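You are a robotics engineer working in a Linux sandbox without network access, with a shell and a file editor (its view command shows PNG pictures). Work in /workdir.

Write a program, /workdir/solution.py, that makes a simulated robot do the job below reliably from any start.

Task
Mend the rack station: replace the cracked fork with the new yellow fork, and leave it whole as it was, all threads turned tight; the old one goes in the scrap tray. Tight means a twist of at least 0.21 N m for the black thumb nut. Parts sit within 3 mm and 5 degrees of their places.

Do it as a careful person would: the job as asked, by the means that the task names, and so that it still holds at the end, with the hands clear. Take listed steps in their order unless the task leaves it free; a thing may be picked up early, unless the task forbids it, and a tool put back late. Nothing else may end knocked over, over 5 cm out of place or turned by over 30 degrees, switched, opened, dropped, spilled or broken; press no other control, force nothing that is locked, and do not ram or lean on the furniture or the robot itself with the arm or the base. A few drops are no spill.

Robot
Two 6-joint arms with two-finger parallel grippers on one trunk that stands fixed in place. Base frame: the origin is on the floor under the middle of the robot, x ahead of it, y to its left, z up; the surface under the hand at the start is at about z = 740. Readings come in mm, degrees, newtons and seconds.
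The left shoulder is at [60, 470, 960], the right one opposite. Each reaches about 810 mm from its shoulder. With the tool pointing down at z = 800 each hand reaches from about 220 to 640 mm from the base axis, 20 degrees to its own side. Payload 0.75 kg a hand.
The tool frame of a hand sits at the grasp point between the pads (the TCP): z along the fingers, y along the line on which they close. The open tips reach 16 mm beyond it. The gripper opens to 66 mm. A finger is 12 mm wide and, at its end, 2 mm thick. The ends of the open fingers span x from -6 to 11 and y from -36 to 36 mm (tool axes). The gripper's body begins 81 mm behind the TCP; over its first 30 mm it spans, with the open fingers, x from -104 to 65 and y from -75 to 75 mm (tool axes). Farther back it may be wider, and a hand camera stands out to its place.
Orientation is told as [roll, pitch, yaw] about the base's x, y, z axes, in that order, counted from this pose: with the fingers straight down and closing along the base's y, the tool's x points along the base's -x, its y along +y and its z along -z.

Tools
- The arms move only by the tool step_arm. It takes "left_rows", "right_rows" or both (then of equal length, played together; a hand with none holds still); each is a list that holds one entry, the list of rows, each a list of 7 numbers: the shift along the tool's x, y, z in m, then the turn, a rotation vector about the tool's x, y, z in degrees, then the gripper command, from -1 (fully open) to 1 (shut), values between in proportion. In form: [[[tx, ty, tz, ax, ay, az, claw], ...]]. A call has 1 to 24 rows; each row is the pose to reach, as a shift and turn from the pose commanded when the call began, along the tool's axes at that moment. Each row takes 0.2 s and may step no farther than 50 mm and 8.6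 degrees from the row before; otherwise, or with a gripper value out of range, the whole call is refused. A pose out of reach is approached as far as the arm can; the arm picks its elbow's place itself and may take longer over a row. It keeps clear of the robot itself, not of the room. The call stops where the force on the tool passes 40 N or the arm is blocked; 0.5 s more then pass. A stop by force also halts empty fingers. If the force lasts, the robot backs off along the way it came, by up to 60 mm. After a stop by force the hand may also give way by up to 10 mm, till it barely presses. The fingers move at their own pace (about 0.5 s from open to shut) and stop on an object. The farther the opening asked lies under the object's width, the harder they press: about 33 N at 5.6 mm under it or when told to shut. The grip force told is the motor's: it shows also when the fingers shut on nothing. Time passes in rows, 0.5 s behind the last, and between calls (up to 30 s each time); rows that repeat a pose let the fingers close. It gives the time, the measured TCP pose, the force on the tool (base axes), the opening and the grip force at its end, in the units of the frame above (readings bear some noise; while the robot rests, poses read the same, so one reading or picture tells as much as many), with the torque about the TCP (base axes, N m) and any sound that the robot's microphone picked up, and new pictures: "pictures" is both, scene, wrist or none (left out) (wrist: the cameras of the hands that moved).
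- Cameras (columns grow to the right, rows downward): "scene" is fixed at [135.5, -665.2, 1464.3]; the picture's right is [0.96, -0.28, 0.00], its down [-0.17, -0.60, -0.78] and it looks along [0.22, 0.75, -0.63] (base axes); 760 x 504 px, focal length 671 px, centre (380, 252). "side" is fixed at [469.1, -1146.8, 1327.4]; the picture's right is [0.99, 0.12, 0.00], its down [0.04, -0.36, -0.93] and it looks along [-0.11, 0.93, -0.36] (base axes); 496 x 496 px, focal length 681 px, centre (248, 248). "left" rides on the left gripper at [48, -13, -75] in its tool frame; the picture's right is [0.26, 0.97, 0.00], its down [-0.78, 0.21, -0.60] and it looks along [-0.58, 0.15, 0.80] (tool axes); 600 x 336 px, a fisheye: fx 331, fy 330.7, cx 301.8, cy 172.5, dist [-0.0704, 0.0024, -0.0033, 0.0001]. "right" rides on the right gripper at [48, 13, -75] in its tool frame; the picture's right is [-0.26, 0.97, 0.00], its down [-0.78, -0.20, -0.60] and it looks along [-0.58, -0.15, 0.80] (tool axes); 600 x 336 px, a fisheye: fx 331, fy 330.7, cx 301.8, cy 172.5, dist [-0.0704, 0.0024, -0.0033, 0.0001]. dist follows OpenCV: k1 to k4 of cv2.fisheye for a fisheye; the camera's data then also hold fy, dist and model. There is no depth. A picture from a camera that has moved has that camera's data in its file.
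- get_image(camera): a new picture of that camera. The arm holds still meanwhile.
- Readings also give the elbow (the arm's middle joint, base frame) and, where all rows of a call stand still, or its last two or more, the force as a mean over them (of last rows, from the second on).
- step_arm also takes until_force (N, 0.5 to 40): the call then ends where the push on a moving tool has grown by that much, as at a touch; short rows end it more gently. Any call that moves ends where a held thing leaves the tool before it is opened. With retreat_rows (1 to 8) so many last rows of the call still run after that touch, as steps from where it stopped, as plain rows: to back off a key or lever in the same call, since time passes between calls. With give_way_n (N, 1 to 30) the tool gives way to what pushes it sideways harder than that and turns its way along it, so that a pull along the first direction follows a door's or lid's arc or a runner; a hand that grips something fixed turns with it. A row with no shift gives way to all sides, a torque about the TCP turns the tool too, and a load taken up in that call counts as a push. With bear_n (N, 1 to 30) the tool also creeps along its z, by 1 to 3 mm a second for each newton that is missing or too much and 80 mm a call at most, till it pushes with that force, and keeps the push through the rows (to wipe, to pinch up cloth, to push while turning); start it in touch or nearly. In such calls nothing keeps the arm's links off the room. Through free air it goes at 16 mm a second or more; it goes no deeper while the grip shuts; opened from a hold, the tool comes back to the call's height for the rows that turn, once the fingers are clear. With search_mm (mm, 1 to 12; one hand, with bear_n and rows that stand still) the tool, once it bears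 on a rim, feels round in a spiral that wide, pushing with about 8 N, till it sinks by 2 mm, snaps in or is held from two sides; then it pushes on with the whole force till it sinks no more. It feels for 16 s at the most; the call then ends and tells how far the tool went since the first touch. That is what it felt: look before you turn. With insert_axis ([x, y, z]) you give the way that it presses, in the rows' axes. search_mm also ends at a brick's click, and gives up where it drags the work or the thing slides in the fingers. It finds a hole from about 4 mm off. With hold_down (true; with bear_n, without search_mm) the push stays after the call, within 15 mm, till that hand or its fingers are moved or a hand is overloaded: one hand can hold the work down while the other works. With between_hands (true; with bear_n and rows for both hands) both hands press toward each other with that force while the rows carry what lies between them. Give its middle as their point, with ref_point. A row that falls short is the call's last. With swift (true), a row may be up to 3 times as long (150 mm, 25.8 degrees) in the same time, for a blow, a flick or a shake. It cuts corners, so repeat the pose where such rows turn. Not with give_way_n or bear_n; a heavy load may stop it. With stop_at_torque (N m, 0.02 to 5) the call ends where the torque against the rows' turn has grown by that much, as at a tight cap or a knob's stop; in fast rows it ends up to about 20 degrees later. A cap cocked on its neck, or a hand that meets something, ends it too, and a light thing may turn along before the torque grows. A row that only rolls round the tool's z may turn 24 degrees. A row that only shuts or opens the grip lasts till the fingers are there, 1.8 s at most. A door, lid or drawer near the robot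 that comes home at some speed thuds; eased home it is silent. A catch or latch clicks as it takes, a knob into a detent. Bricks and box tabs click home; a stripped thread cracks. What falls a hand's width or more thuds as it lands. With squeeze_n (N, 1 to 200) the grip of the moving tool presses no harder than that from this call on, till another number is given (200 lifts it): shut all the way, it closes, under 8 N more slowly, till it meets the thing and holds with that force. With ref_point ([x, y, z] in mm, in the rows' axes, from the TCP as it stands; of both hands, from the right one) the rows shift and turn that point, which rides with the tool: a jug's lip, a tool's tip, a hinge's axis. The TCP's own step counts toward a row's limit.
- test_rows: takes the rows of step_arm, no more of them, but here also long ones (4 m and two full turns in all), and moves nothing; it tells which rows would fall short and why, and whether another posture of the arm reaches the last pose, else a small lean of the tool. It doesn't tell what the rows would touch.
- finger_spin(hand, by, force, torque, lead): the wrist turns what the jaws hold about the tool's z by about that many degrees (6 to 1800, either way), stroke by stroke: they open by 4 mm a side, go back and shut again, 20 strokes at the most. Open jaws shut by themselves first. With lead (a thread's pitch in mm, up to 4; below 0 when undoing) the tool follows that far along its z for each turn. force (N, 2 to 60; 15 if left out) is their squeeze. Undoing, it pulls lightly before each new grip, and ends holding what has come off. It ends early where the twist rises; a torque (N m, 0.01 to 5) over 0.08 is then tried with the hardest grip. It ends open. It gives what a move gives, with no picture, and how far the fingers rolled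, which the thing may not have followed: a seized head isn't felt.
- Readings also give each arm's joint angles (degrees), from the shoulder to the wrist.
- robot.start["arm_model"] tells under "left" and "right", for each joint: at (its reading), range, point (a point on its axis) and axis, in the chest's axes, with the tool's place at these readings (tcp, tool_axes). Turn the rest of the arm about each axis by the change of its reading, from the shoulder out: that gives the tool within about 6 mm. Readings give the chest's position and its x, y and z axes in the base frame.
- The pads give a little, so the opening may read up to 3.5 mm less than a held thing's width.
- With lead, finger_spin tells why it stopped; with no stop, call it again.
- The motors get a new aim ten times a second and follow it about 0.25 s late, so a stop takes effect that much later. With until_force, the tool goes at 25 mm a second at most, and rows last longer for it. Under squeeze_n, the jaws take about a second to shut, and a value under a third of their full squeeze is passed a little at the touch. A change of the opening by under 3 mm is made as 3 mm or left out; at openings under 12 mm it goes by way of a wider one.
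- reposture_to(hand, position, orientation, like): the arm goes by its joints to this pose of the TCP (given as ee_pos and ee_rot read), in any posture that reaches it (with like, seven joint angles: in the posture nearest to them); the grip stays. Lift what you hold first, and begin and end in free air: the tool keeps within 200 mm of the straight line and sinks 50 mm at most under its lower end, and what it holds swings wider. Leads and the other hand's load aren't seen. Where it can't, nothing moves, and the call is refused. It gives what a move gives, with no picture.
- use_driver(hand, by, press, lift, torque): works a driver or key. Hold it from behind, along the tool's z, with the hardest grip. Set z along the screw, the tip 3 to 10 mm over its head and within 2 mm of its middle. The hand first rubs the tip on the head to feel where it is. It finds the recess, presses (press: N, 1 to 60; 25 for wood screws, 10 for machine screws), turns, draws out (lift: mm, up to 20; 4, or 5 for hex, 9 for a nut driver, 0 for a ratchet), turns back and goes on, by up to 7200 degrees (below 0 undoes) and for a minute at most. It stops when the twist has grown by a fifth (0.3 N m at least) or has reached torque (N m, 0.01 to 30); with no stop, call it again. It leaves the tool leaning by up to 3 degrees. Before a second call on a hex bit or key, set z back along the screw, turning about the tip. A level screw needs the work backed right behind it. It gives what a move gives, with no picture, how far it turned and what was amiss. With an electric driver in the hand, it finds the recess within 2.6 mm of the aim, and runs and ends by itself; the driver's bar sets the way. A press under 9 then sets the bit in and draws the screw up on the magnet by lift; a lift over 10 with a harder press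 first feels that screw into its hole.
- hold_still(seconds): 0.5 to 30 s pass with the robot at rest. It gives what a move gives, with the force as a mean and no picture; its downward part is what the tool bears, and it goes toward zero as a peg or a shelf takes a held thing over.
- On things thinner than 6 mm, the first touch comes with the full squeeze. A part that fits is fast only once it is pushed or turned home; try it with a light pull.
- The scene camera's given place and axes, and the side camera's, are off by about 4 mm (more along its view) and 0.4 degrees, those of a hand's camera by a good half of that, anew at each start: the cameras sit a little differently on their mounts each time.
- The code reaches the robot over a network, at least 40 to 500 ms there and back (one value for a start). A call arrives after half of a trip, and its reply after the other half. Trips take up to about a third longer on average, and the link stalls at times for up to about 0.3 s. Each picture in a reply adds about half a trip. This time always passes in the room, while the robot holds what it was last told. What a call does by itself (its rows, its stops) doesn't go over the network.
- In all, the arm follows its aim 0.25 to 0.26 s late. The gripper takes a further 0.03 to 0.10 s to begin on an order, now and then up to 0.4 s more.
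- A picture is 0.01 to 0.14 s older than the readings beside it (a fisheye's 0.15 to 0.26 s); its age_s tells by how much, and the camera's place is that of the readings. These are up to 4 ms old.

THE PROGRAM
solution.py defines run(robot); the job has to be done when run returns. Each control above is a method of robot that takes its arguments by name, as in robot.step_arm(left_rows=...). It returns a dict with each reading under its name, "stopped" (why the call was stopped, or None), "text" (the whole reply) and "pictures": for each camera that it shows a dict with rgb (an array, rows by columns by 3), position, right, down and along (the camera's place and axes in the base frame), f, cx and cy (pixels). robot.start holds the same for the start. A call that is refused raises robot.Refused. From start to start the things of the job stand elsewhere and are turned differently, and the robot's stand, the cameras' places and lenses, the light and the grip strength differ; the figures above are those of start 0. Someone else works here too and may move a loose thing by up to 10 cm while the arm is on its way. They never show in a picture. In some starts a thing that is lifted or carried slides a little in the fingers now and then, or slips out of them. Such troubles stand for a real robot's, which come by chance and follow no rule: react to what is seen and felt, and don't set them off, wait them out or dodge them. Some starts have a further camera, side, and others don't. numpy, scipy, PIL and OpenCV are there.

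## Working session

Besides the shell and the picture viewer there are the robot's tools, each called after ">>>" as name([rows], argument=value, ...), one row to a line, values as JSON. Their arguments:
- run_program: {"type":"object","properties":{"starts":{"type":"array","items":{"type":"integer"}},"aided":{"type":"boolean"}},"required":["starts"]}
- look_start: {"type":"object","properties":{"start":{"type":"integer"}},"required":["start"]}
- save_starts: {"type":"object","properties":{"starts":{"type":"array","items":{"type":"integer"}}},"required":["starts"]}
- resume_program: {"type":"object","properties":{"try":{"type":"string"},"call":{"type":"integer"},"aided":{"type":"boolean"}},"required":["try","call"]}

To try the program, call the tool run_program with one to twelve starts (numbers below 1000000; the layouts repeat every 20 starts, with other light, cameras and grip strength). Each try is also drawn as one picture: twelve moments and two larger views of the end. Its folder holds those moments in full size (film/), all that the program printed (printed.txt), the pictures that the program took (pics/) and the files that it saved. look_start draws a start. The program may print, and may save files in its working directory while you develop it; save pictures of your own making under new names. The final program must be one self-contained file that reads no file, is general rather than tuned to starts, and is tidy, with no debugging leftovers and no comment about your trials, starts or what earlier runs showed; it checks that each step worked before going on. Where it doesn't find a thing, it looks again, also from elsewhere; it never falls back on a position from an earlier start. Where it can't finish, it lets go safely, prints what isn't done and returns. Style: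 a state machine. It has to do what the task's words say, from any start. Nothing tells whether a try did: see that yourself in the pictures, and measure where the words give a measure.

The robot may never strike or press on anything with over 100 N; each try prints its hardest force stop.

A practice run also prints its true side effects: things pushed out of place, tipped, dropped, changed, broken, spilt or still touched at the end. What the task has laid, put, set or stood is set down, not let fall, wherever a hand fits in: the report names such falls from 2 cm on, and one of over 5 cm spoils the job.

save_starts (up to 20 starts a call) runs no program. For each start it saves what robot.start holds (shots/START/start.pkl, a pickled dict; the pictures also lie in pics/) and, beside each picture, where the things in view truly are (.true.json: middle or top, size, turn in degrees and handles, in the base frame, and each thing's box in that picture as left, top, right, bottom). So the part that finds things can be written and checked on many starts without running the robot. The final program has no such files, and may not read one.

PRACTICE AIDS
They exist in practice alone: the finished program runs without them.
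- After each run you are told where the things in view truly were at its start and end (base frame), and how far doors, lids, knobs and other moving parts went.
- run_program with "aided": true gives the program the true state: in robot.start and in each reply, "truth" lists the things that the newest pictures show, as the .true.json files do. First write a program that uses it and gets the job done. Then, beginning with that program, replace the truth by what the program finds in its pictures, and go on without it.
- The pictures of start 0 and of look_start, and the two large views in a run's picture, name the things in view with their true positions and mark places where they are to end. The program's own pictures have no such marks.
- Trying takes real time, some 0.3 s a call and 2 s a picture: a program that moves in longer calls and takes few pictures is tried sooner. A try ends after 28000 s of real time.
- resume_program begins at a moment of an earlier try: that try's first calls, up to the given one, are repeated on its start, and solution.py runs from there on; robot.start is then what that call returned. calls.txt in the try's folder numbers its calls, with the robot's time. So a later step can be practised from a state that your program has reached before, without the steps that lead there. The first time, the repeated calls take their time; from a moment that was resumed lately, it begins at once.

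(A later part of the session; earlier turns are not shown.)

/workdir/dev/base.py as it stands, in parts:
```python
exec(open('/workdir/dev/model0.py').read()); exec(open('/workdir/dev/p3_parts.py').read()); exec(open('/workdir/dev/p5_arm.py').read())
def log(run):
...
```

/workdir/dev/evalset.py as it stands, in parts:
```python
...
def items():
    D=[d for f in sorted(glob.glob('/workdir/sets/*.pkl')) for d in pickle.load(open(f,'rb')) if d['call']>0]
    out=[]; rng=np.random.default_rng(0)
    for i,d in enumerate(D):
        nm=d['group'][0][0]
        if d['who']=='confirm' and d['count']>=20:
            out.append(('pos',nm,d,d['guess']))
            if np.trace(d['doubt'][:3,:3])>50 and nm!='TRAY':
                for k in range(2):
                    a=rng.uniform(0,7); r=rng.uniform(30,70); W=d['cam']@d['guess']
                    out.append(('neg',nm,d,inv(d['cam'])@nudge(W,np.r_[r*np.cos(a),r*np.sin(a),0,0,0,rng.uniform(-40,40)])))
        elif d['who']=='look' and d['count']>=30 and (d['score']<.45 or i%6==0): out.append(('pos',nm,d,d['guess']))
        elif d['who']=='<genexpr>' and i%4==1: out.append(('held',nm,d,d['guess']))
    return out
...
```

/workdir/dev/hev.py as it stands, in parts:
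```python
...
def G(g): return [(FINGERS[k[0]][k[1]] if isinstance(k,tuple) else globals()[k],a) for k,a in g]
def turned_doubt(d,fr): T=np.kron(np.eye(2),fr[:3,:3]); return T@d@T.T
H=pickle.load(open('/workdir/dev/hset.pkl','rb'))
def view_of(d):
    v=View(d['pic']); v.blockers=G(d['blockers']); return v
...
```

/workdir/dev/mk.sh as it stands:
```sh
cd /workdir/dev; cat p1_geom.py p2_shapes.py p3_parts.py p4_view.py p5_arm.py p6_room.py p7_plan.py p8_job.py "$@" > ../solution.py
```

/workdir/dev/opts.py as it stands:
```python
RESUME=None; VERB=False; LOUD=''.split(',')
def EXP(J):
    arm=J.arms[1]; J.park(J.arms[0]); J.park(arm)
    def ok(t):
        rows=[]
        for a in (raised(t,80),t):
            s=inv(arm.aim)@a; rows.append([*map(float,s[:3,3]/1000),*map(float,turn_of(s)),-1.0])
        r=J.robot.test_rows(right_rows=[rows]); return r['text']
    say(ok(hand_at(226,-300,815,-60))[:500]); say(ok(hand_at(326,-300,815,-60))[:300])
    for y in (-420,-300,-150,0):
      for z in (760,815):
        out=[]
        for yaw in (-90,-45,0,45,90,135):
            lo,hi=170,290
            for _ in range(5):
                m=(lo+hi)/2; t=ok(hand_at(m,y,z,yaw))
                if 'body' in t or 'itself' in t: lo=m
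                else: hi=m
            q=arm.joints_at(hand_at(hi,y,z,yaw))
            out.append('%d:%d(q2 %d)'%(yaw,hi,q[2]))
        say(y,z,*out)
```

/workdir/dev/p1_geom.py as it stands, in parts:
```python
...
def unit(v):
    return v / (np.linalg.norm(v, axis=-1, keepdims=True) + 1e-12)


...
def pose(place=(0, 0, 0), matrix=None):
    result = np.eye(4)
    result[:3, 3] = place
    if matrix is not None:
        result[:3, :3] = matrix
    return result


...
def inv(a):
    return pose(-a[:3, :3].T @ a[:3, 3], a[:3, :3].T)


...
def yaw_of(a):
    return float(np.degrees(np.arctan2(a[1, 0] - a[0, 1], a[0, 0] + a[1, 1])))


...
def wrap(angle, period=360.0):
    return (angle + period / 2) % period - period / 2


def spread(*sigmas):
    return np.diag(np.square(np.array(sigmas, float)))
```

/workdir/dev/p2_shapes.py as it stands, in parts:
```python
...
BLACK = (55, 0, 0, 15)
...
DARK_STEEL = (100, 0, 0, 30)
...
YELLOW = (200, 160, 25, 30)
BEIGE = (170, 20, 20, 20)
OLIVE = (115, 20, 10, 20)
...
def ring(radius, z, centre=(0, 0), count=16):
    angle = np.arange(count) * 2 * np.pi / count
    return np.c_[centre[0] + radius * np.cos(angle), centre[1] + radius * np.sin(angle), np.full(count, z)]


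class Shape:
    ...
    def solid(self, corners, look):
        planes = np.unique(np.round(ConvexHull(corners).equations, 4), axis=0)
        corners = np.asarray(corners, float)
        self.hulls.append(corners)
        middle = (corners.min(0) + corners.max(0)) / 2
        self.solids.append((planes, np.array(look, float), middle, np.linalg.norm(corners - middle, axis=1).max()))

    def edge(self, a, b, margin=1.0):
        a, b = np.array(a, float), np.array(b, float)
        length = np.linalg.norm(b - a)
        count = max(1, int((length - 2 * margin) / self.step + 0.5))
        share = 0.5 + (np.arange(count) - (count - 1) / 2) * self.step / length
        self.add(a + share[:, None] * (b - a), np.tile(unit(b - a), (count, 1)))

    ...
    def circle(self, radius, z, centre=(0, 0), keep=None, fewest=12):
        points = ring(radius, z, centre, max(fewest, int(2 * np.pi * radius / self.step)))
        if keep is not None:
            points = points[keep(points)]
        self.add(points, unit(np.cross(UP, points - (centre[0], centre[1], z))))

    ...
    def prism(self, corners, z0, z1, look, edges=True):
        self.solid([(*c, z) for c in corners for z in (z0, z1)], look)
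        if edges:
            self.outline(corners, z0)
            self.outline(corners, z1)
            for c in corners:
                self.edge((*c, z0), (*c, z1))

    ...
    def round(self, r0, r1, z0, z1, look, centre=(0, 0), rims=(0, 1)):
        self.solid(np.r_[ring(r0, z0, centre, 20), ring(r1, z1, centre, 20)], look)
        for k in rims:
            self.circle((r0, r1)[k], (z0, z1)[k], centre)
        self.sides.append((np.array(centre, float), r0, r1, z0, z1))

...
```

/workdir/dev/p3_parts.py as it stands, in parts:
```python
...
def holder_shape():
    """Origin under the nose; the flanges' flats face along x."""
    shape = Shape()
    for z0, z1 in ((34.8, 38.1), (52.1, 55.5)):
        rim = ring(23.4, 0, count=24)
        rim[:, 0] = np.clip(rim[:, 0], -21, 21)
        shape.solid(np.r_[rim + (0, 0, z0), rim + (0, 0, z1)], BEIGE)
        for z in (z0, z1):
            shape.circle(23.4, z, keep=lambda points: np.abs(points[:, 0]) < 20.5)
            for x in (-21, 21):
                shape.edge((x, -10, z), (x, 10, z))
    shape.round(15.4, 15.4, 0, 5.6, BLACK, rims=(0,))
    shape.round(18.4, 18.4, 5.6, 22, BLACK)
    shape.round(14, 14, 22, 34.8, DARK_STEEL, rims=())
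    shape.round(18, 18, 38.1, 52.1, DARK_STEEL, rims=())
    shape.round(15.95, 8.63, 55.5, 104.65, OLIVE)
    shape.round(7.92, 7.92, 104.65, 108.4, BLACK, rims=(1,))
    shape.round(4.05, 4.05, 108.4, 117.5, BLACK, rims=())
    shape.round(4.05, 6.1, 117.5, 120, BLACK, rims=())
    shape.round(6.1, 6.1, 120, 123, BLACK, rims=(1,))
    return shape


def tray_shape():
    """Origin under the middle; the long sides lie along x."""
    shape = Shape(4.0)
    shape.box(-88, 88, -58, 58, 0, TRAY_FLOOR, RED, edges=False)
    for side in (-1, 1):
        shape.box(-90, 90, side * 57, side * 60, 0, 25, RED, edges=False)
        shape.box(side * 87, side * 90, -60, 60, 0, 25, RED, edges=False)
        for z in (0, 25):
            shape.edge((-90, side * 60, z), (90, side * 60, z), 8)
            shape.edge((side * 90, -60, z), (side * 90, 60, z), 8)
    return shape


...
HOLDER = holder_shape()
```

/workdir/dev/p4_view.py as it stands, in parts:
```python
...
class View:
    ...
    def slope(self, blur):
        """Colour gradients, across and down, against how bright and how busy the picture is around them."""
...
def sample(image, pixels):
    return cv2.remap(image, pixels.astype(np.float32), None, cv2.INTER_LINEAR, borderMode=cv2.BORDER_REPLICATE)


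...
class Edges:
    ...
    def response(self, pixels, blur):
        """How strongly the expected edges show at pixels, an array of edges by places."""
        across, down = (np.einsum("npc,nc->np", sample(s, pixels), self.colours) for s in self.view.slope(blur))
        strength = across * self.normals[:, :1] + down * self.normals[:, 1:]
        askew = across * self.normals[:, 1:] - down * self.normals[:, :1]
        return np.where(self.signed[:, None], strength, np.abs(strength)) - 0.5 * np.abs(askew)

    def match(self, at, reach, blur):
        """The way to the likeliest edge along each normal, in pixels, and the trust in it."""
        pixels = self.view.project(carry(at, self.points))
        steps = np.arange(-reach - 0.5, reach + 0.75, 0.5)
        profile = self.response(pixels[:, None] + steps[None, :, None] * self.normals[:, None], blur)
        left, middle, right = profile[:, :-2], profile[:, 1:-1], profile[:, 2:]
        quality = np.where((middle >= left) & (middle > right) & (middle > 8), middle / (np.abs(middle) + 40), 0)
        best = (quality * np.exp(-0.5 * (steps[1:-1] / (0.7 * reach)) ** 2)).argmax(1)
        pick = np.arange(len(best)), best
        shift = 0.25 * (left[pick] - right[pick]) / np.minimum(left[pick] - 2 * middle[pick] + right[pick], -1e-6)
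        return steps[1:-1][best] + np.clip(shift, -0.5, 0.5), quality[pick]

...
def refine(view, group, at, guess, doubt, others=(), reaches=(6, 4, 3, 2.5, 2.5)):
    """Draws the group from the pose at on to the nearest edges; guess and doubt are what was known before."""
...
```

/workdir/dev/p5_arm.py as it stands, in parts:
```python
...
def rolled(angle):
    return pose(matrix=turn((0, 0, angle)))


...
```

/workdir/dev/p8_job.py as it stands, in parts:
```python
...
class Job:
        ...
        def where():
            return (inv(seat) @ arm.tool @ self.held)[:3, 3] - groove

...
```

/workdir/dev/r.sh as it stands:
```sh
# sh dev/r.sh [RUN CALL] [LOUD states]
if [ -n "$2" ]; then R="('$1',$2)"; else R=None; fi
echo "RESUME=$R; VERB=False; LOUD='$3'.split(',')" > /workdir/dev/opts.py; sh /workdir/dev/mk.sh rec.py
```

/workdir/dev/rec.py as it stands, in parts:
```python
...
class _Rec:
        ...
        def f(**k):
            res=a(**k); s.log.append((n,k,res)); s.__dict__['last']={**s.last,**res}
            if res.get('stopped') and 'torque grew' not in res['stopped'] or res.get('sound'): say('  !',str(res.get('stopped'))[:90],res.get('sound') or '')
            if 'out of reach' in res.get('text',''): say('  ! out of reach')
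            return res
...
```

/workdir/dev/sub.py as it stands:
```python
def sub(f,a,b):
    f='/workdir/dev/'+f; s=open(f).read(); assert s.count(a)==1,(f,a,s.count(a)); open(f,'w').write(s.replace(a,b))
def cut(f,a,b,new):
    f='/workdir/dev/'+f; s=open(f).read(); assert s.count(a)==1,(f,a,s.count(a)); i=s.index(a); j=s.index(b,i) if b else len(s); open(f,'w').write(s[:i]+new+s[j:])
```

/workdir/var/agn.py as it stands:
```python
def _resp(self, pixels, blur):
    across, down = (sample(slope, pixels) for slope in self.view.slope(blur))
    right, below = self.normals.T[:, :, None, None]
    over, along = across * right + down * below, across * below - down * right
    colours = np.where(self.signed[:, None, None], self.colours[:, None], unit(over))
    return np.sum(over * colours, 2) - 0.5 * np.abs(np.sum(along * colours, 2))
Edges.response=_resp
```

```bash
cd /workdir && export OMP_NUM_THREADS=1 OPENBLAS_NUM_THREADS=1; sed -i "s#glob.glob('/workdir/sets/\*.pkl'))#glob.glob('/workdir/sets/*.pkl'))[::2]#" dev/evalset.py; cat var/agn.py var/h1.py > var/both.py; time python dev/evalset.py - | cut -c1-150; python dev/evalset.py var/both.py | cut -c1-150
```

```text
BAR       held n= 40  min/3/10/50  [0.38 0.6  0.66 0.77] dev [0.07 0.29] [('17', 259), ('t0', 329)]
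BAR       neg  n= 98  50/90/97/max [0.15 0.33 0.41 0.51] [('12', 274, 150), ('10', 272, 104)]
BAR       pos  n= 85  min/3/10/50  [0.55 0.61 0.64 0.79] dev [0.16 0.35] [('12', 174), ('t0', 317)]
BASE      pos  n=244  min/3/10/50  [0.45 0.54 0.63 0.75] dev [0.13 0.52] [('t3', 248), ('t0', 360)]
HOLDER    held n= 28  min/3/10/50  [0.49 0.5  0.53 0.6 ] dev [0.1  0.14] [('t0', 32), ('25', 531)]
HOLDER    neg  n= 73  50/90/97/max [0.05 0.15 0.2  0.33] [('17', 486, 59), ('10', 36, 242)]
HOLDER    pos  n= 73  min/3/10/50  [0.49 0.52 0.59 0.73] dev [0.05 0.27] [('25', 523), ('t0', 554)]
NEW_FORK  held n= 30  min/3/10/50  [0.4  0.55 0.72 0.84] dev [0.05 0.11] [('t8', 259), ('10', 231)]
NEW_FORK  neg  n=109  50/90/97/max [0.07 0.27 0.37 0.66] [('t8', 240, 54), ('t8', 222, 70)]
NEW_FORK  pos  n= 85  min/3/10/50  [0.71 0.73 0.83 0.93] dev [0.08 0.34] [('10', 220), ('10', 218)]
NUT       held n= 81  min/3/10/50  [0.17 0.5  0.68 0.77] dev [0.07 0.23] [('t3', 166), ('10', 151)]
NUT       neg  n=121  50/90/97/max [0.02 0.2  0.62 0.95] [('t3', 348, 73), ('10', 301, 66)]
NUT       pos  n=140  min/3/10/50  [0.01 0.66 0.7  0.81] dev [0.07 0.25] [('15', 364), ('t8', 374)]
OLD_FORK  held n= 31  min/3/10/50  [0.68 0.7  0.72 0.77] dev [0.05 0.1 ] [('15', 227), ('12', 238)]
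OLD_FORK  neg  n= 47  50/90/97/max [0.06 0.23 0.33 0.36] [('19', 229, 206), ('22', 218, 195)]
OLD_FORK  pos  n= 39  min/3/10/50  [0.74 0.77 0.77 0.83] dev [0.07 0.33] [('19', 216), ('10', 201)]
TRAY      pos  n=  6  min/3/10/50  [0.99 0.99 0.99 1.  ] dev [0.04 0.07] [('25', 227), ('10', 207)]
BAR       held n= 40  min/3/10/50  [0.38 0.61 0.68 0.78] dev [0.07 0.28] [('17', 259), ('t0', 329)]
BAR       neg  n= 97  50/90/97/max [0.14 0.34 0.41 0.52] [('12', 274, 150), ('10', 272, 104)]
BAR       pos  n= 85  min/3/10/50  [0.55 0.62 0.64 0.79] dev [0.15 0.38] [('12', 174), ('t0', 317)]
BASE      pos  n=244  min/3/10/50  [0.45 0.54 0.63 0.75] dev [0.15 0.52] [('t3', 248), ('t0', 360)]
HOLDER    held n= 28  min/3/10/50  [0.57 0.61 0.62 0.66] dev [0.66 0.97] [('25', 531), ('t0', 32)]
HOLDER    neg  n= 73  50/90/97/max [0.1  0.19 0.25 0.27] [('10', 36, 302), ('22', 42, 273)]
HOLDER    pos  n= 73  min/3/10/50  [0.58 0.6  0.63 0.79] dev [0.45 0.84] [('t8', 507), ('t0', 21)]
NEW_FORK  held n= 30  min/3/10/50  [0.4  0.55 0.72 0.84] dev [0.05 0.11] [('t8', 259), ('10', 231)]
NEW_FORK  neg  n=109  50/90/97/max [0.07 0.27 0.37 0.66] [('t8', 240, 54), ('t8', 222, 70)]
NEW_FORK  pos  n= 85  min/3/10/50  [0.71 0.73 0.83 0.93] dev [0.08 0.34] [('10', 220), ('10', 218)]
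NUT       held n= 81  min/3/10/50  [0.17 0.5  0.68 0.77] dev [0.07 0.23] [('t3', 166), ('10', 151)]
NUT       neg  n=121  50/90/97/max [0.02 0.2  0.62 0.95] [('t3', 348, 73), ('10', 301, 66)]
NUT       pos  n=140  min/3/10/50  [0.01 0.66 0.7  0.81] dev [0.07 0.25] [('15', 364), ('t8', 374)]
OLD_FORK  held n= 31  min/3/10/50  [0.68 0.7  0.72 0.77] dev [0.05 0.1 ] [('15', 227), ('12', 238)]
OLD_FORK  neg  n= 47  50/90/97/max [0.06 0.23 0.33 0.36] [('19', 229, 206), ('22', 218, 195)]
OLD_FORK  pos  n= 39  min/3/10/50  [0.74 0.77 0.77 0.83] dev [0.07 0.33] [('19', 216), ('10', 201)]
TRAY      pos  n=  6  min/3/10/50  [0.99 0.99 0.99 1.  ] dev [0.04 0.07] [('25', 227), ('10', 207)]
real	1m48.252s
user	3m22.066s
sys	0m11.261s
```

```bash
cd /workdir && export OMP_NUM_THREADS=1 OPENBLAS_NUM_THREADS=1; python - <<'E'
exec(open('dev/sub.py').read())
cut('p4_view.py','        across, down = (np.einsum("npc,nc->np"','    def match(','''        across, down = (sample(slope, pixels) for slope in self.view.slope(blur))
        right, below = self.normals.T[:, :, None, None]
        over, along = across * right + down * below, across * below - down * right
        colours = np.where(self.signed[:, None, None], self.colours[:, None], unit(over))
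        return np.sum(over * colours, 2) - 0.5 * np.abs(np.sum(along * colours, 2))

''')
sub('p2_shapes.py','BEIGE = (170, 20, 20, 20)','BEIGE = (185, 15, 15, 90)')
sub('p2_shapes.py','''    def edge(self, a, b, margin=1.0):
        a, b = np.array(a, float), np.array(b, float)
        length = np.linalg.norm(b - a)
        count = max(1, int((length - 2 * margin) / self.step + 0.5))
        share = 0.5 + (np.arange(count) - (count - 1) / 2) * self.step / length
''','''    def edge(self, a, b, margin=1.0, density=1):
        a, b = np.array(a, float), np.array(b, float)
        length, step = np.linalg.norm(b - a), self.step / density
        count = max(1, int((length - 2 * margin) / step + 0.5))
        share = 0.5 + (np.arange(count) - (count - 1) / 2) * step / length
''')
cut('p3_parts.py','    for z0, z1 in ((34.8, 38.1)','def tray_shape','''    rim = np.clip(ring(23.4, 0, count=24), (-21.1, -24, 0), (21.1, 24, 0))
    for z0, z1 in ((35.3, 37.8), (52.3, 55.0)):
        shape.solid(np.r_[rim + (0, 0, z0), rim + (0, 0, z1)], BEIGE)
        for z in (z0, z1):
            shape.circle(23.4, z, keep=lambda points: np.abs(points[:, 0]) < 20.5)
            for x in (-21.1, 21.1):
                shape.edge((x, -10, z), (x, 10, z), density=2)
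    shape.round(15.4, 15.4, 0, 4.2, BLACK, rims=(0,))
    shape.prism([(y, x) for x, y, _ in ring(19.75, 0, count=6)], 4.2, 24, BLACK)
    shape.round(14, 14, 24, 35.3, DARK_STEEL, rims=())
    shape.round(18, 18, 37.8, 52.3, DARK_STEEL, rims=())
    shape.round(16, 8.65, 55, 104.5, OLIVE)
    shape.round(7.95, 7.95, 104.5, 108.1, BLACK, rims=(1,))
    shape.round(4.1, 4.1, 108.1, 117.2, BLACK, rims=())
    shape.round(4.1, 6.1, 117.2, 119.8, BLACK, rims=())
    shape.round(6.1, 6.1, 119.8, 121.9, BLACK)
    shape.round(6.1, 3.7, 121.9, 125, BLACK, rims=(1,))
    return shape


''')
E
cat > dev/hev3.py <<'E'
__name__='m'
exec(open('/workdir/dev/hev.py').read())
def three(i):
    d=H[i]; v=view_of(d); back=inv(d['cam']); ty=yaw_of(d['true']); W=d['cam']@d['at']; off=np.random.default_rng(i).uniform(0,180); R=[]
    for a in np.arange(0,180,12)+off:
        g=d['at']@rolled(a); f=refine(v,[(HOLDER,pose())],g,g,turned_doubt(spread(.5,.5,.5,.2,.2,6),back),G(d['others']))
        R.append((f.score,wrap(yaw_of(d['cam']@f.at)-ty,180)))
    R=np.array(R); b=R[R[:,0].argmax()]; ok=np.abs(R[:,1])<10
    return i,b[1],R[ok,0].max()-R[~ok,0].max(),np.linalg.norm(d['at'][:3,3])
I=[i for i,d in enumerate(H) if d['who']=='confirm' and d['t']['tilt']<2 and d['true'][2,3]<755]
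R=np.array([three(i) for i in I])
for a,b in ((0,175),(175,235),(235,400)):
    r=R[(R[:,3]>=a)&(R[:,3]<b)]; print(a,b,len(r),'|err| 50/90/max',np.percentile(np.abs(r[:,1]),[50,90,100]),'margin 0/10/50',np.round(np.percentile(r[:,2],[0,10,50]),3).tolist())
E
python dev/hev.py; time python dev/hev3.py
```

```text
seat 0 0 175 43 err mean 0.0 rms 1.2 max 4.0 sd 1.3 score min/50 [0.58 0.67] n 293.0
seat 0 175 260 47 err mean 0.2 rms 1.9 max 4.6 sd 2.6 score min/50 [0.74 0.83] n 244.0
seat 0 260 400 21 err mean -0.8 rms 2.4 max 4.0 sd 2.0 score min/50 [0.78 0.86] n 218.0
seat 1 0 175 24 err mean 0.6 rms 1.1 max 2.2 sd 1.4 score min/50 [0.58 0.64] n 223.5
seat 1 175 260 20 err mean -0.7 rms 1.8 max 4.0 sd 2.2 score min/50 [0.74 0.82] n 233.5
0 175 43 |err| 50/90/max [0.63 1.29 4.17] margin 0/10/50 [0.053, 0.065, 0.09]
175 235 24 |err| 50/90/max [ 1.16  7.43 34.5 ] margin 0/10/50 [-0.013, 0.01, 0.044]
235 400 44 |err| 50/90/max [ 1.43 52.71 71.09] margin 0/10/50 [-0.028, -0.008, 0.056]
real	0m41.475s
user	0m40.810s
sys	0m0.614s
```

```bash
cd /workdir && ls dev && wc -l dev/p*.py && sh dev/r.sh "" ""
```

```text
ba0.py
base.py
base0.py
cal1.pkl
calfinger.py
calfork.py
calh2.py
calholder.py
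calstation.py
dry.py
ev.sh
evalfind.py
evalset.py
hev.py
hev2.py
hev3.py
holder_items.pkl
hset.pkl
hset.py
kin0.py
mk.sh
mkset.py
model0.py
mont.py
o.sh
old
opts.py
ov.py
p1_geom.py
p2_shapes.py
p3_parts.py
p4_view.py
p5_arm.py
p6_room.py
p7_plan.py
p8_job.py
parmodel.py
pics.py
r.sh
rec.py
sub.py
t.py
tr.py
vis0.py
x1.py
x2.py
xh.py
   75 dev/p1_geom.py
  129 dev/p2_shapes.py
  135 dev/p3_parts.py
  271 dev/p4_view.py
  300 dev/p5_arm.py
  104 dev/p6_room.py
  234 dev/p7_plan.py
  513 dev/p8_job.py
   75 dev/parmodel.py
    6 dev/pics.py
 1842 total
```

```bash
cd /workdir && cat dev/p1_geom.py dev/p2_shapes.py dev/p3_parts.py
```

```text
from dataclasses import dataclass
from enum import Enum
from itertools import chain, islice

import cv2
import numpy as np
from scipy.spatial import ConvexHull
from scipy.spatial.transform import Rotation

# --------------------------------------------------------------------------
# Poses (4 x 4, millimetres and degrees)
# --------------------------------------------------------------------------

DOWN = np.diag([-1.0, 1.0, -1.0])
UP = np.array([0.0, 0.0, 1.0])


def unit(v):
    return v / (np.linalg.norm(v, axis=-1, keepdims=True) + 1e-12)


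def turn(vector):
    return Rotation.from_rotvec(np.array(vector, float), degrees=True).as_matrix()


def turn_of(matrix):
    return Rotation.from_matrix(matrix[:3, :3]).as_rotvec(degrees=True)


def pose(place=(0, 0, 0), matrix=None):
    result = np.eye(4)
    result[:3, 3] = place
    if matrix is not None:
        result[:3, :3] = matrix
    return result


def upright(x, y, z, yaw=0.0):
    return pose((x, y, z), turn((0, 0, yaw)))


def inv(a):
    return pose(-a[:3, :3].T @ a[:3, 3], a[:3, :3].T)


def carry(a, points):
    return np.asarray(points, float) @ a[:3, :3].T + a[:3, 3]


def nudge(a, step):
    """The pose shifted by step[:3] and turned about its own origin by step[3:]."""
    return pose(a[:3, 3] + step[:3], turn(step[3:]) @ a[:3, :3])


def between(a, b):
    """The step that nudges pose a into pose b."""
    return np.r_[b[:3, 3] - a[:3, 3], turn_of(b[:3, :3] @ a[:3, :3].T)]


def yaw_of(a):
    return float(np.degrees(np.arctan2(a[1, 0] - a[0, 1], a[0, 0] + a[1, 1])))


def tilt_of(a):
    return float(np.degrees(np.arccos(np.clip(abs(a[2, 2]), 0, 1))))


def wrap(angle, period=360.0):
    return (angle + period / 2) % period - period / 2


def spread(*sigmas):
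    return np.diag(np.square(np.array(sigmas, float)))


# --------------------------------------------------------------------------
# Shapes: convex solids that hide things, and the edges that show in pictures
# --------------------------------------------------------------------------

# Rough looks of the materials: brightness, yellowness, redness, and how far the brightness may be off.
BLACK = (55, 0, 0, 15)
WHITE = (215, -5, 0, 15)
STEEL = (140, -3, 0, 60)
DARK_STEEL = (100, 0, 0, 30)
OCHRE = (120, 90, 40, 30)
YELLOW = (200, 160, 25, 30)
BEIGE = (185, 15, 15, 90)
OLIVE = (115, 20, 10, 20)
RED = (105, 60, 140, 20)
GROUND = (170, 0, 0, 35)
GLARE = (250, 0, 0, 20)


def ring(radius, z, centre=(0, 0), count=16):
    angle = np.arange(count) * 2 * np.pi / count
    return np.c_[centre[0] + radius * np.cos(angle), centre[1] + radius * np.sin(angle), np.full(count, z)]


class Shape:
    """A rigid thing: its solids, its fixed edges and its round sides."""

    def __init__(self, step=2.0):
        self.step = step
        self.solids = []
        self.hulls = []
        self.sides = []
        self.points = np.zeros((0, 3))
        self.tangents = np.zeros((0, 3))

    def solid(self, corners, look):
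        planes = np.unique(np.round(ConvexHull(corners).equations, 4), axis=0)
        corners = np.asarray(corners, float)
        self.hulls.append(corners)
        middle = (corners.min(0) + corners.max(0)) / 2
        self.solids.append((planes, np.array(look, float), middle, np.linalg.norm(corners - middle, axis=1).max()))

    def edge(self, a, b, margin=1.0, density=1):
        a, b = np.array(a, float), np.array(b, float)
        length, step = np.linalg.norm(b - a), self.step / density
        count = max(1, int((length - 2 * margin) / step + 0.5))
        share = 0.5 + (np.arange(count) - (count - 1) / 2) * step / length
        self.add(a + share[:, None] * (b - a), np.tile(unit(b - a), (count, 1)))

    def add(self, points, tangents):
        self.points = np.r_[self.points, points]
        self.tangents = np.r_[self.tangents, tangents]

    def circle(self, radius, z, centre=(0, 0), keep=None, fewest=12):
        points = ring(radius, z, centre, max(fewest, int(2 * np.pi * radius / self.step)))
        if keep is not None:
            points = points[keep(points)]
        self.add(points, unit(np.cross(UP, points - (centre[0], centre[1], z))))

    def outline(self, corners, z, closed=True):
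        for a, b in zip(corners, corners[1:] + corners[:1] if closed else corners[1:]):
            self.edge((*a, z), (*b, z))

    def prism(self, corners, z0, z1, look, edges=True):
        self.solid([(*c, z) for c in corners for z in (z0, z1)], look)
        if edges:
            self.outline(corners, z0)
            self.outline(corners, z1)
            for c in corners:
                self.edge((*c, z0), (*c, z1))

    def box(self, x0, x1, y0, y1, z0, z1, look, edges=True):
        self.prism([(x0, y0), (x1, y0), (x1, y1), (x0, y1)], z0, z1, look, edges)

    def round(self, r0, r1, z0, z1, look, centre=(0, 0), rims=(0, 1)):
        self.solid(np.r_[ring(r0, z0, centre, 20), ring(r1, z1, centre, 20)], look)
        for k in rims:
            self.circle((r0, r1)[k], (z0, z1)[k], centre)
        self.sides.append((np.array(centre, float), r0, r1, z0, z1))

    def spot(self, radius, z, centre, look):
        """The mouth of a hole in a level face."""
        self.solid(np.r_[ring(radius, z + 0.02, centre), ring(radius, z + 0.04, centre)], look)
        self.circle(radius, z + 0.04, centre, fewest=int(2 * radius ** 2))

    @property
    def middle(self):
        return (self.points.min(0) + self.points.max(0)) / 2

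    def edges_from(self, eye):
        """All edge points and their directions, with the outlines of round sides as seen from eye."""
        points, tangents = [self.points], [self.tangents]
        for centre, r0, r1, z0, z1 in self.sides:
            slope = (r1 - r0) / (z1 - z0)
            offset = eye[:2] - centre
            cosine = (r0 + slope * (eye[2] - z0)) / (np.linalg.norm(offset) + 1e-9)
            if abs(cosine) >= 0.98:
                continue
            count = max(1, int((z1 - z0) / self.step))
            share = (np.arange(count)[:, None] + 0.5) / count
            for sign in (-1, 1):
                angle = np.arctan2(offset[1], offset[0]) + sign * np.arccos(cosine)
                out = np.array([np.cos(angle), np.sin(angle)])
                a, b = np.r_[centre + r0 * out, z0], np.r_[centre + r1 * out, z1]
                points.append(a + share * (b - a))
                tangents.append(np.tile(unit(b - a), (count, 1)))
        return np.concatenate(points), np.concatenate(tangents)

    def hit(self, eye, rays, shrink=0.0):
        """For rays from eye: the distance to the nearest solid, and the look of the face that is met."""
        depth = np.full(len(rays), np.inf)
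        looks = np.zeros((len(rays), 4))
        rise = np.zeros(len(rays))
        for planes, look, middle, radius in self.solids:
            along = rays @ (middle - eye)
            near = np.flatnonzero(np.sum((middle - eye) ** 2) - along ** 2 < radius ** 2)
            if not len(near):
                continue
            slope = rays[near] @ planes[:, :3].T
            slope[np.abs(slope) < 1e-9] = 1e-9
            reach = -(planes[:, :3] @ eye + planes[:, 3] + shrink) / slope
            entries = np.where(slope < 0, reach, -np.inf)
            enter = entries.max(1)
            met = (enter < np.where(slope > 0, reach, np.inf).min(1)) & (enter > 0) & (enter < depth[near])
            depth[near[met]] = enter[met]
            looks[near[met]] = look
            rise[near[met]] = planes[entries[met].argmax(1), 2]
        return depth, looks * (0.75 + 0.25 * rise[:, None])


def finger_shapes(side):
    """A finger's blade and knuckle; the blade's tip lies at y = 0."""
    def at(x, y, z):
        return np.array([x, side * y, z])

    front = [at(8.7, 0, 14.9), at(8.7, 1.7, 14.9), at(14.9, 15.4, -16), at(21.3, 26.5, -46)]
    back = [at(-1.2, 0, 14.9), at(-12.2, 3.0, -16), at(-23.0, 6.0, -46)]
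    blade = Shape(1.5)
    blade.solid(front + back + [at(-1.2, 1.7, 14.9), at(25.7, 8, -67), at(25.7, 33, -67), at(-30.6, 8, -67),
                                at(-30.6, 33, -67)], BLACK)
    for a, b in [(back[0], front[0]), *zip(front, front[1:]), *zip(back, back[1:])]:
        blade.edge(a, b, 0.3)
    knuckle = Shape(1.0)
    knuckle.round(12.0, 12.0, 3.0, 25.5, BLACK, rims=())
    return blade, knuckle


FINGERS = {side: finger_shapes(side) for side in (-1, 1)}


def fingers(gap):
    """The fingers in the tool's frame."""
    group = []
    for side, (blade, knuckle) in FINGERS.items():
        group.append((blade, pose((0, side * gap / 2, 0))))
        group.append((knuckle, pose((16.3, side * gap / 2, -52.8), turn((-90 * side, 0, 0)))))
    return group


# The station's frame: origin on the table under the block's middle, the fork reaching out along -x.
BLOCK_TOP = 70.0
BAR_SEAT = 84.0
NUT_SEAT = 96.0
STUD_TOP = 110.5
PIN_TOP = 80.0
STUD_Y = 48.0
PIN_Y = 14.0
SLOT_X = -60.0
HOLDER_SEAT = 28.0
TRAY_FLOOR = 4.0
TABLE_Z = 740.0


def base_shape():
    shape = Shape()
    shape.box(-29.8, 29.8, -84.8, 84.8, 0, 6.2, BLACK)
    shape.box(-24.6, 24.6, -65.6, 65.6, 6.2, BLOCK_TOP, WHITE)
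    label = [(-24.7, -60.3, 38.7), (-24.7, -25.8, 38.7), (-24.7, -25.8, 55.3), (-24.7, -60.3, 55.3)]
    shape.solid(label + [(x + 0.02, y, z) for x, y, z in label], BLACK)
    for a, b in zip(label, label[1:] + label[:1]):
        shape.edge(a, b)
    for side in (-1, 1):
        shape.round(3.9, 3.9, BLOCK_TOP, STUD_TOP, STEEL, (0, side * STUD_Y))
        shape.round(3.0, 3.0, BLOCK_TOP, PIN_TOP, STEEL, (0, side * PIN_Y))
    return shape


def fork_shape(look):
    """Origin on the underside, between the two holes."""
    shape = Shape()
    shape.box(-23.8, 22, -28, 28, 0, 14, look)
    for side in (-1, 1):
        arc = [(SLOT_X + 18.5 * np.cos(a), side * 18.5 * np.sin(a)) for a in np.radians(np.linspace(0, 90, 7))]
        prong = [(-73, side * 18.5), (-82, side * 21.6), (-82, side * 26), (-76.2, side * 28)]
        for z in (0, 10):
            shape.outline(arc + prong + [(-23.8, side * 28)], z, closed=False)
        shape.prism([arc[-1], *prong, (SLOT_X, side * 28)], 0, 10, look, edges=False)
        for a, b in zip(arc[::2], arc[2::2]):
            shape.prism([a, b, (b[0], side * 28), (-23.8, side * 28), (-23.8, a[1])], 0, 10, look, edges=False)
        shape.spot(3.2, 14, (0, side * PIN_Y), DARK_STEEL)
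    return shape


def bar_shape():
    """Origin under the middle; the bar lies along y."""
    shape = Shape()
    shape.box(-12, 12, -62, 62, 0, 12, STEEL)
    for side in (-1, 1):
        shape.spot(4.8, 12, (0, side * STUD_Y), BLACK)
    return shape


def nut_shape():
    """Origin under the hub."""
    shape = Shape(1.5)
    shape.round(8.05, 8.05, 0, 7.1, BLACK, rims=(0,))
    shape.round(14.7, 14.7, 7.1, 19, BLACK)
    return shape


def holder_shape():
    """Origin under the nose; the flanges' flats face along x."""
    shape = Shape()
    rim = np.clip(ring(23.4, 0, count=24), (-21.1, -24, 0), (21.1, 24, 0))
    for z0, z1 in ((35.3, 37.8), (52.3, 55.0)):
        shape.solid(np.r_[rim + (0, 0, z0), rim + (0, 0, z1)], BEIGE)
        for z in (z0, z1):
            shape.circle(23.4, z, keep=lambda points: np.abs(points[:, 0]) < 20.5)
            for x in (-21.1, 21.1):
                shape.edge((x, -10, z), (x, 10, z), density=2)
    shape.round(15.4, 15.4, 0, 4.2, BLACK, rims=(0,))
    shape.prism([(y, x) for x, y, _ in ring(19.75, 0, count=6)], 4.2, 24, BLACK)
    shape.round(14, 14, 24, 35.3, DARK_STEEL, rims=())
    shape.round(18, 18, 37.8, 52.3, DARK_STEEL, rims=())
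    shape.round(16, 8.65, 55, 104.5, OLIVE)
    shape.round(7.95, 7.95, 104.5, 108.1, BLACK, rims=(1,))
    shape.round(4.1, 4.1, 108.1, 117.2, BLACK, rims=())
    shape.round(4.1, 6.1, 117.2, 119.8, BLACK, rims=())
    shape.round(6.1, 6.1, 119.8, 121.9, BLACK)
    shape.round(6.1, 3.7, 121.9, 125, BLACK, rims=(1,))
    return shape


def tray_shape():
    """Origin under the middle; the long sides lie along x."""
    shape = Shape(4.0)
    shape.box(-88, 88, -58, 58, 0, TRAY_FLOOR, RED, edges=False)
    for side in (-1, 1):
        shape.box(-90, 90, side * 57, side * 60, 0, 25, RED, edges=False)
        shape.box(side * 87, side * 90, -60, 60, 0, 25, RED, edges=False)
        for z in (0, 25):
            shape.edge((-90, side * 60, z), (90, side * 60, z), 8)
            shape.edge((side * 90, -60, z), (side * 90, 60, z), 8)
    return shape


BASE = base_shape()
TRAY = tray_shape()
OLD_FORK = fork_shape(OCHRE)
NEW_FORK = fork_shape(YELLOW)
BAR = bar_shape()
NUT = nut_shape()
HOLDER = holder_shape()
```

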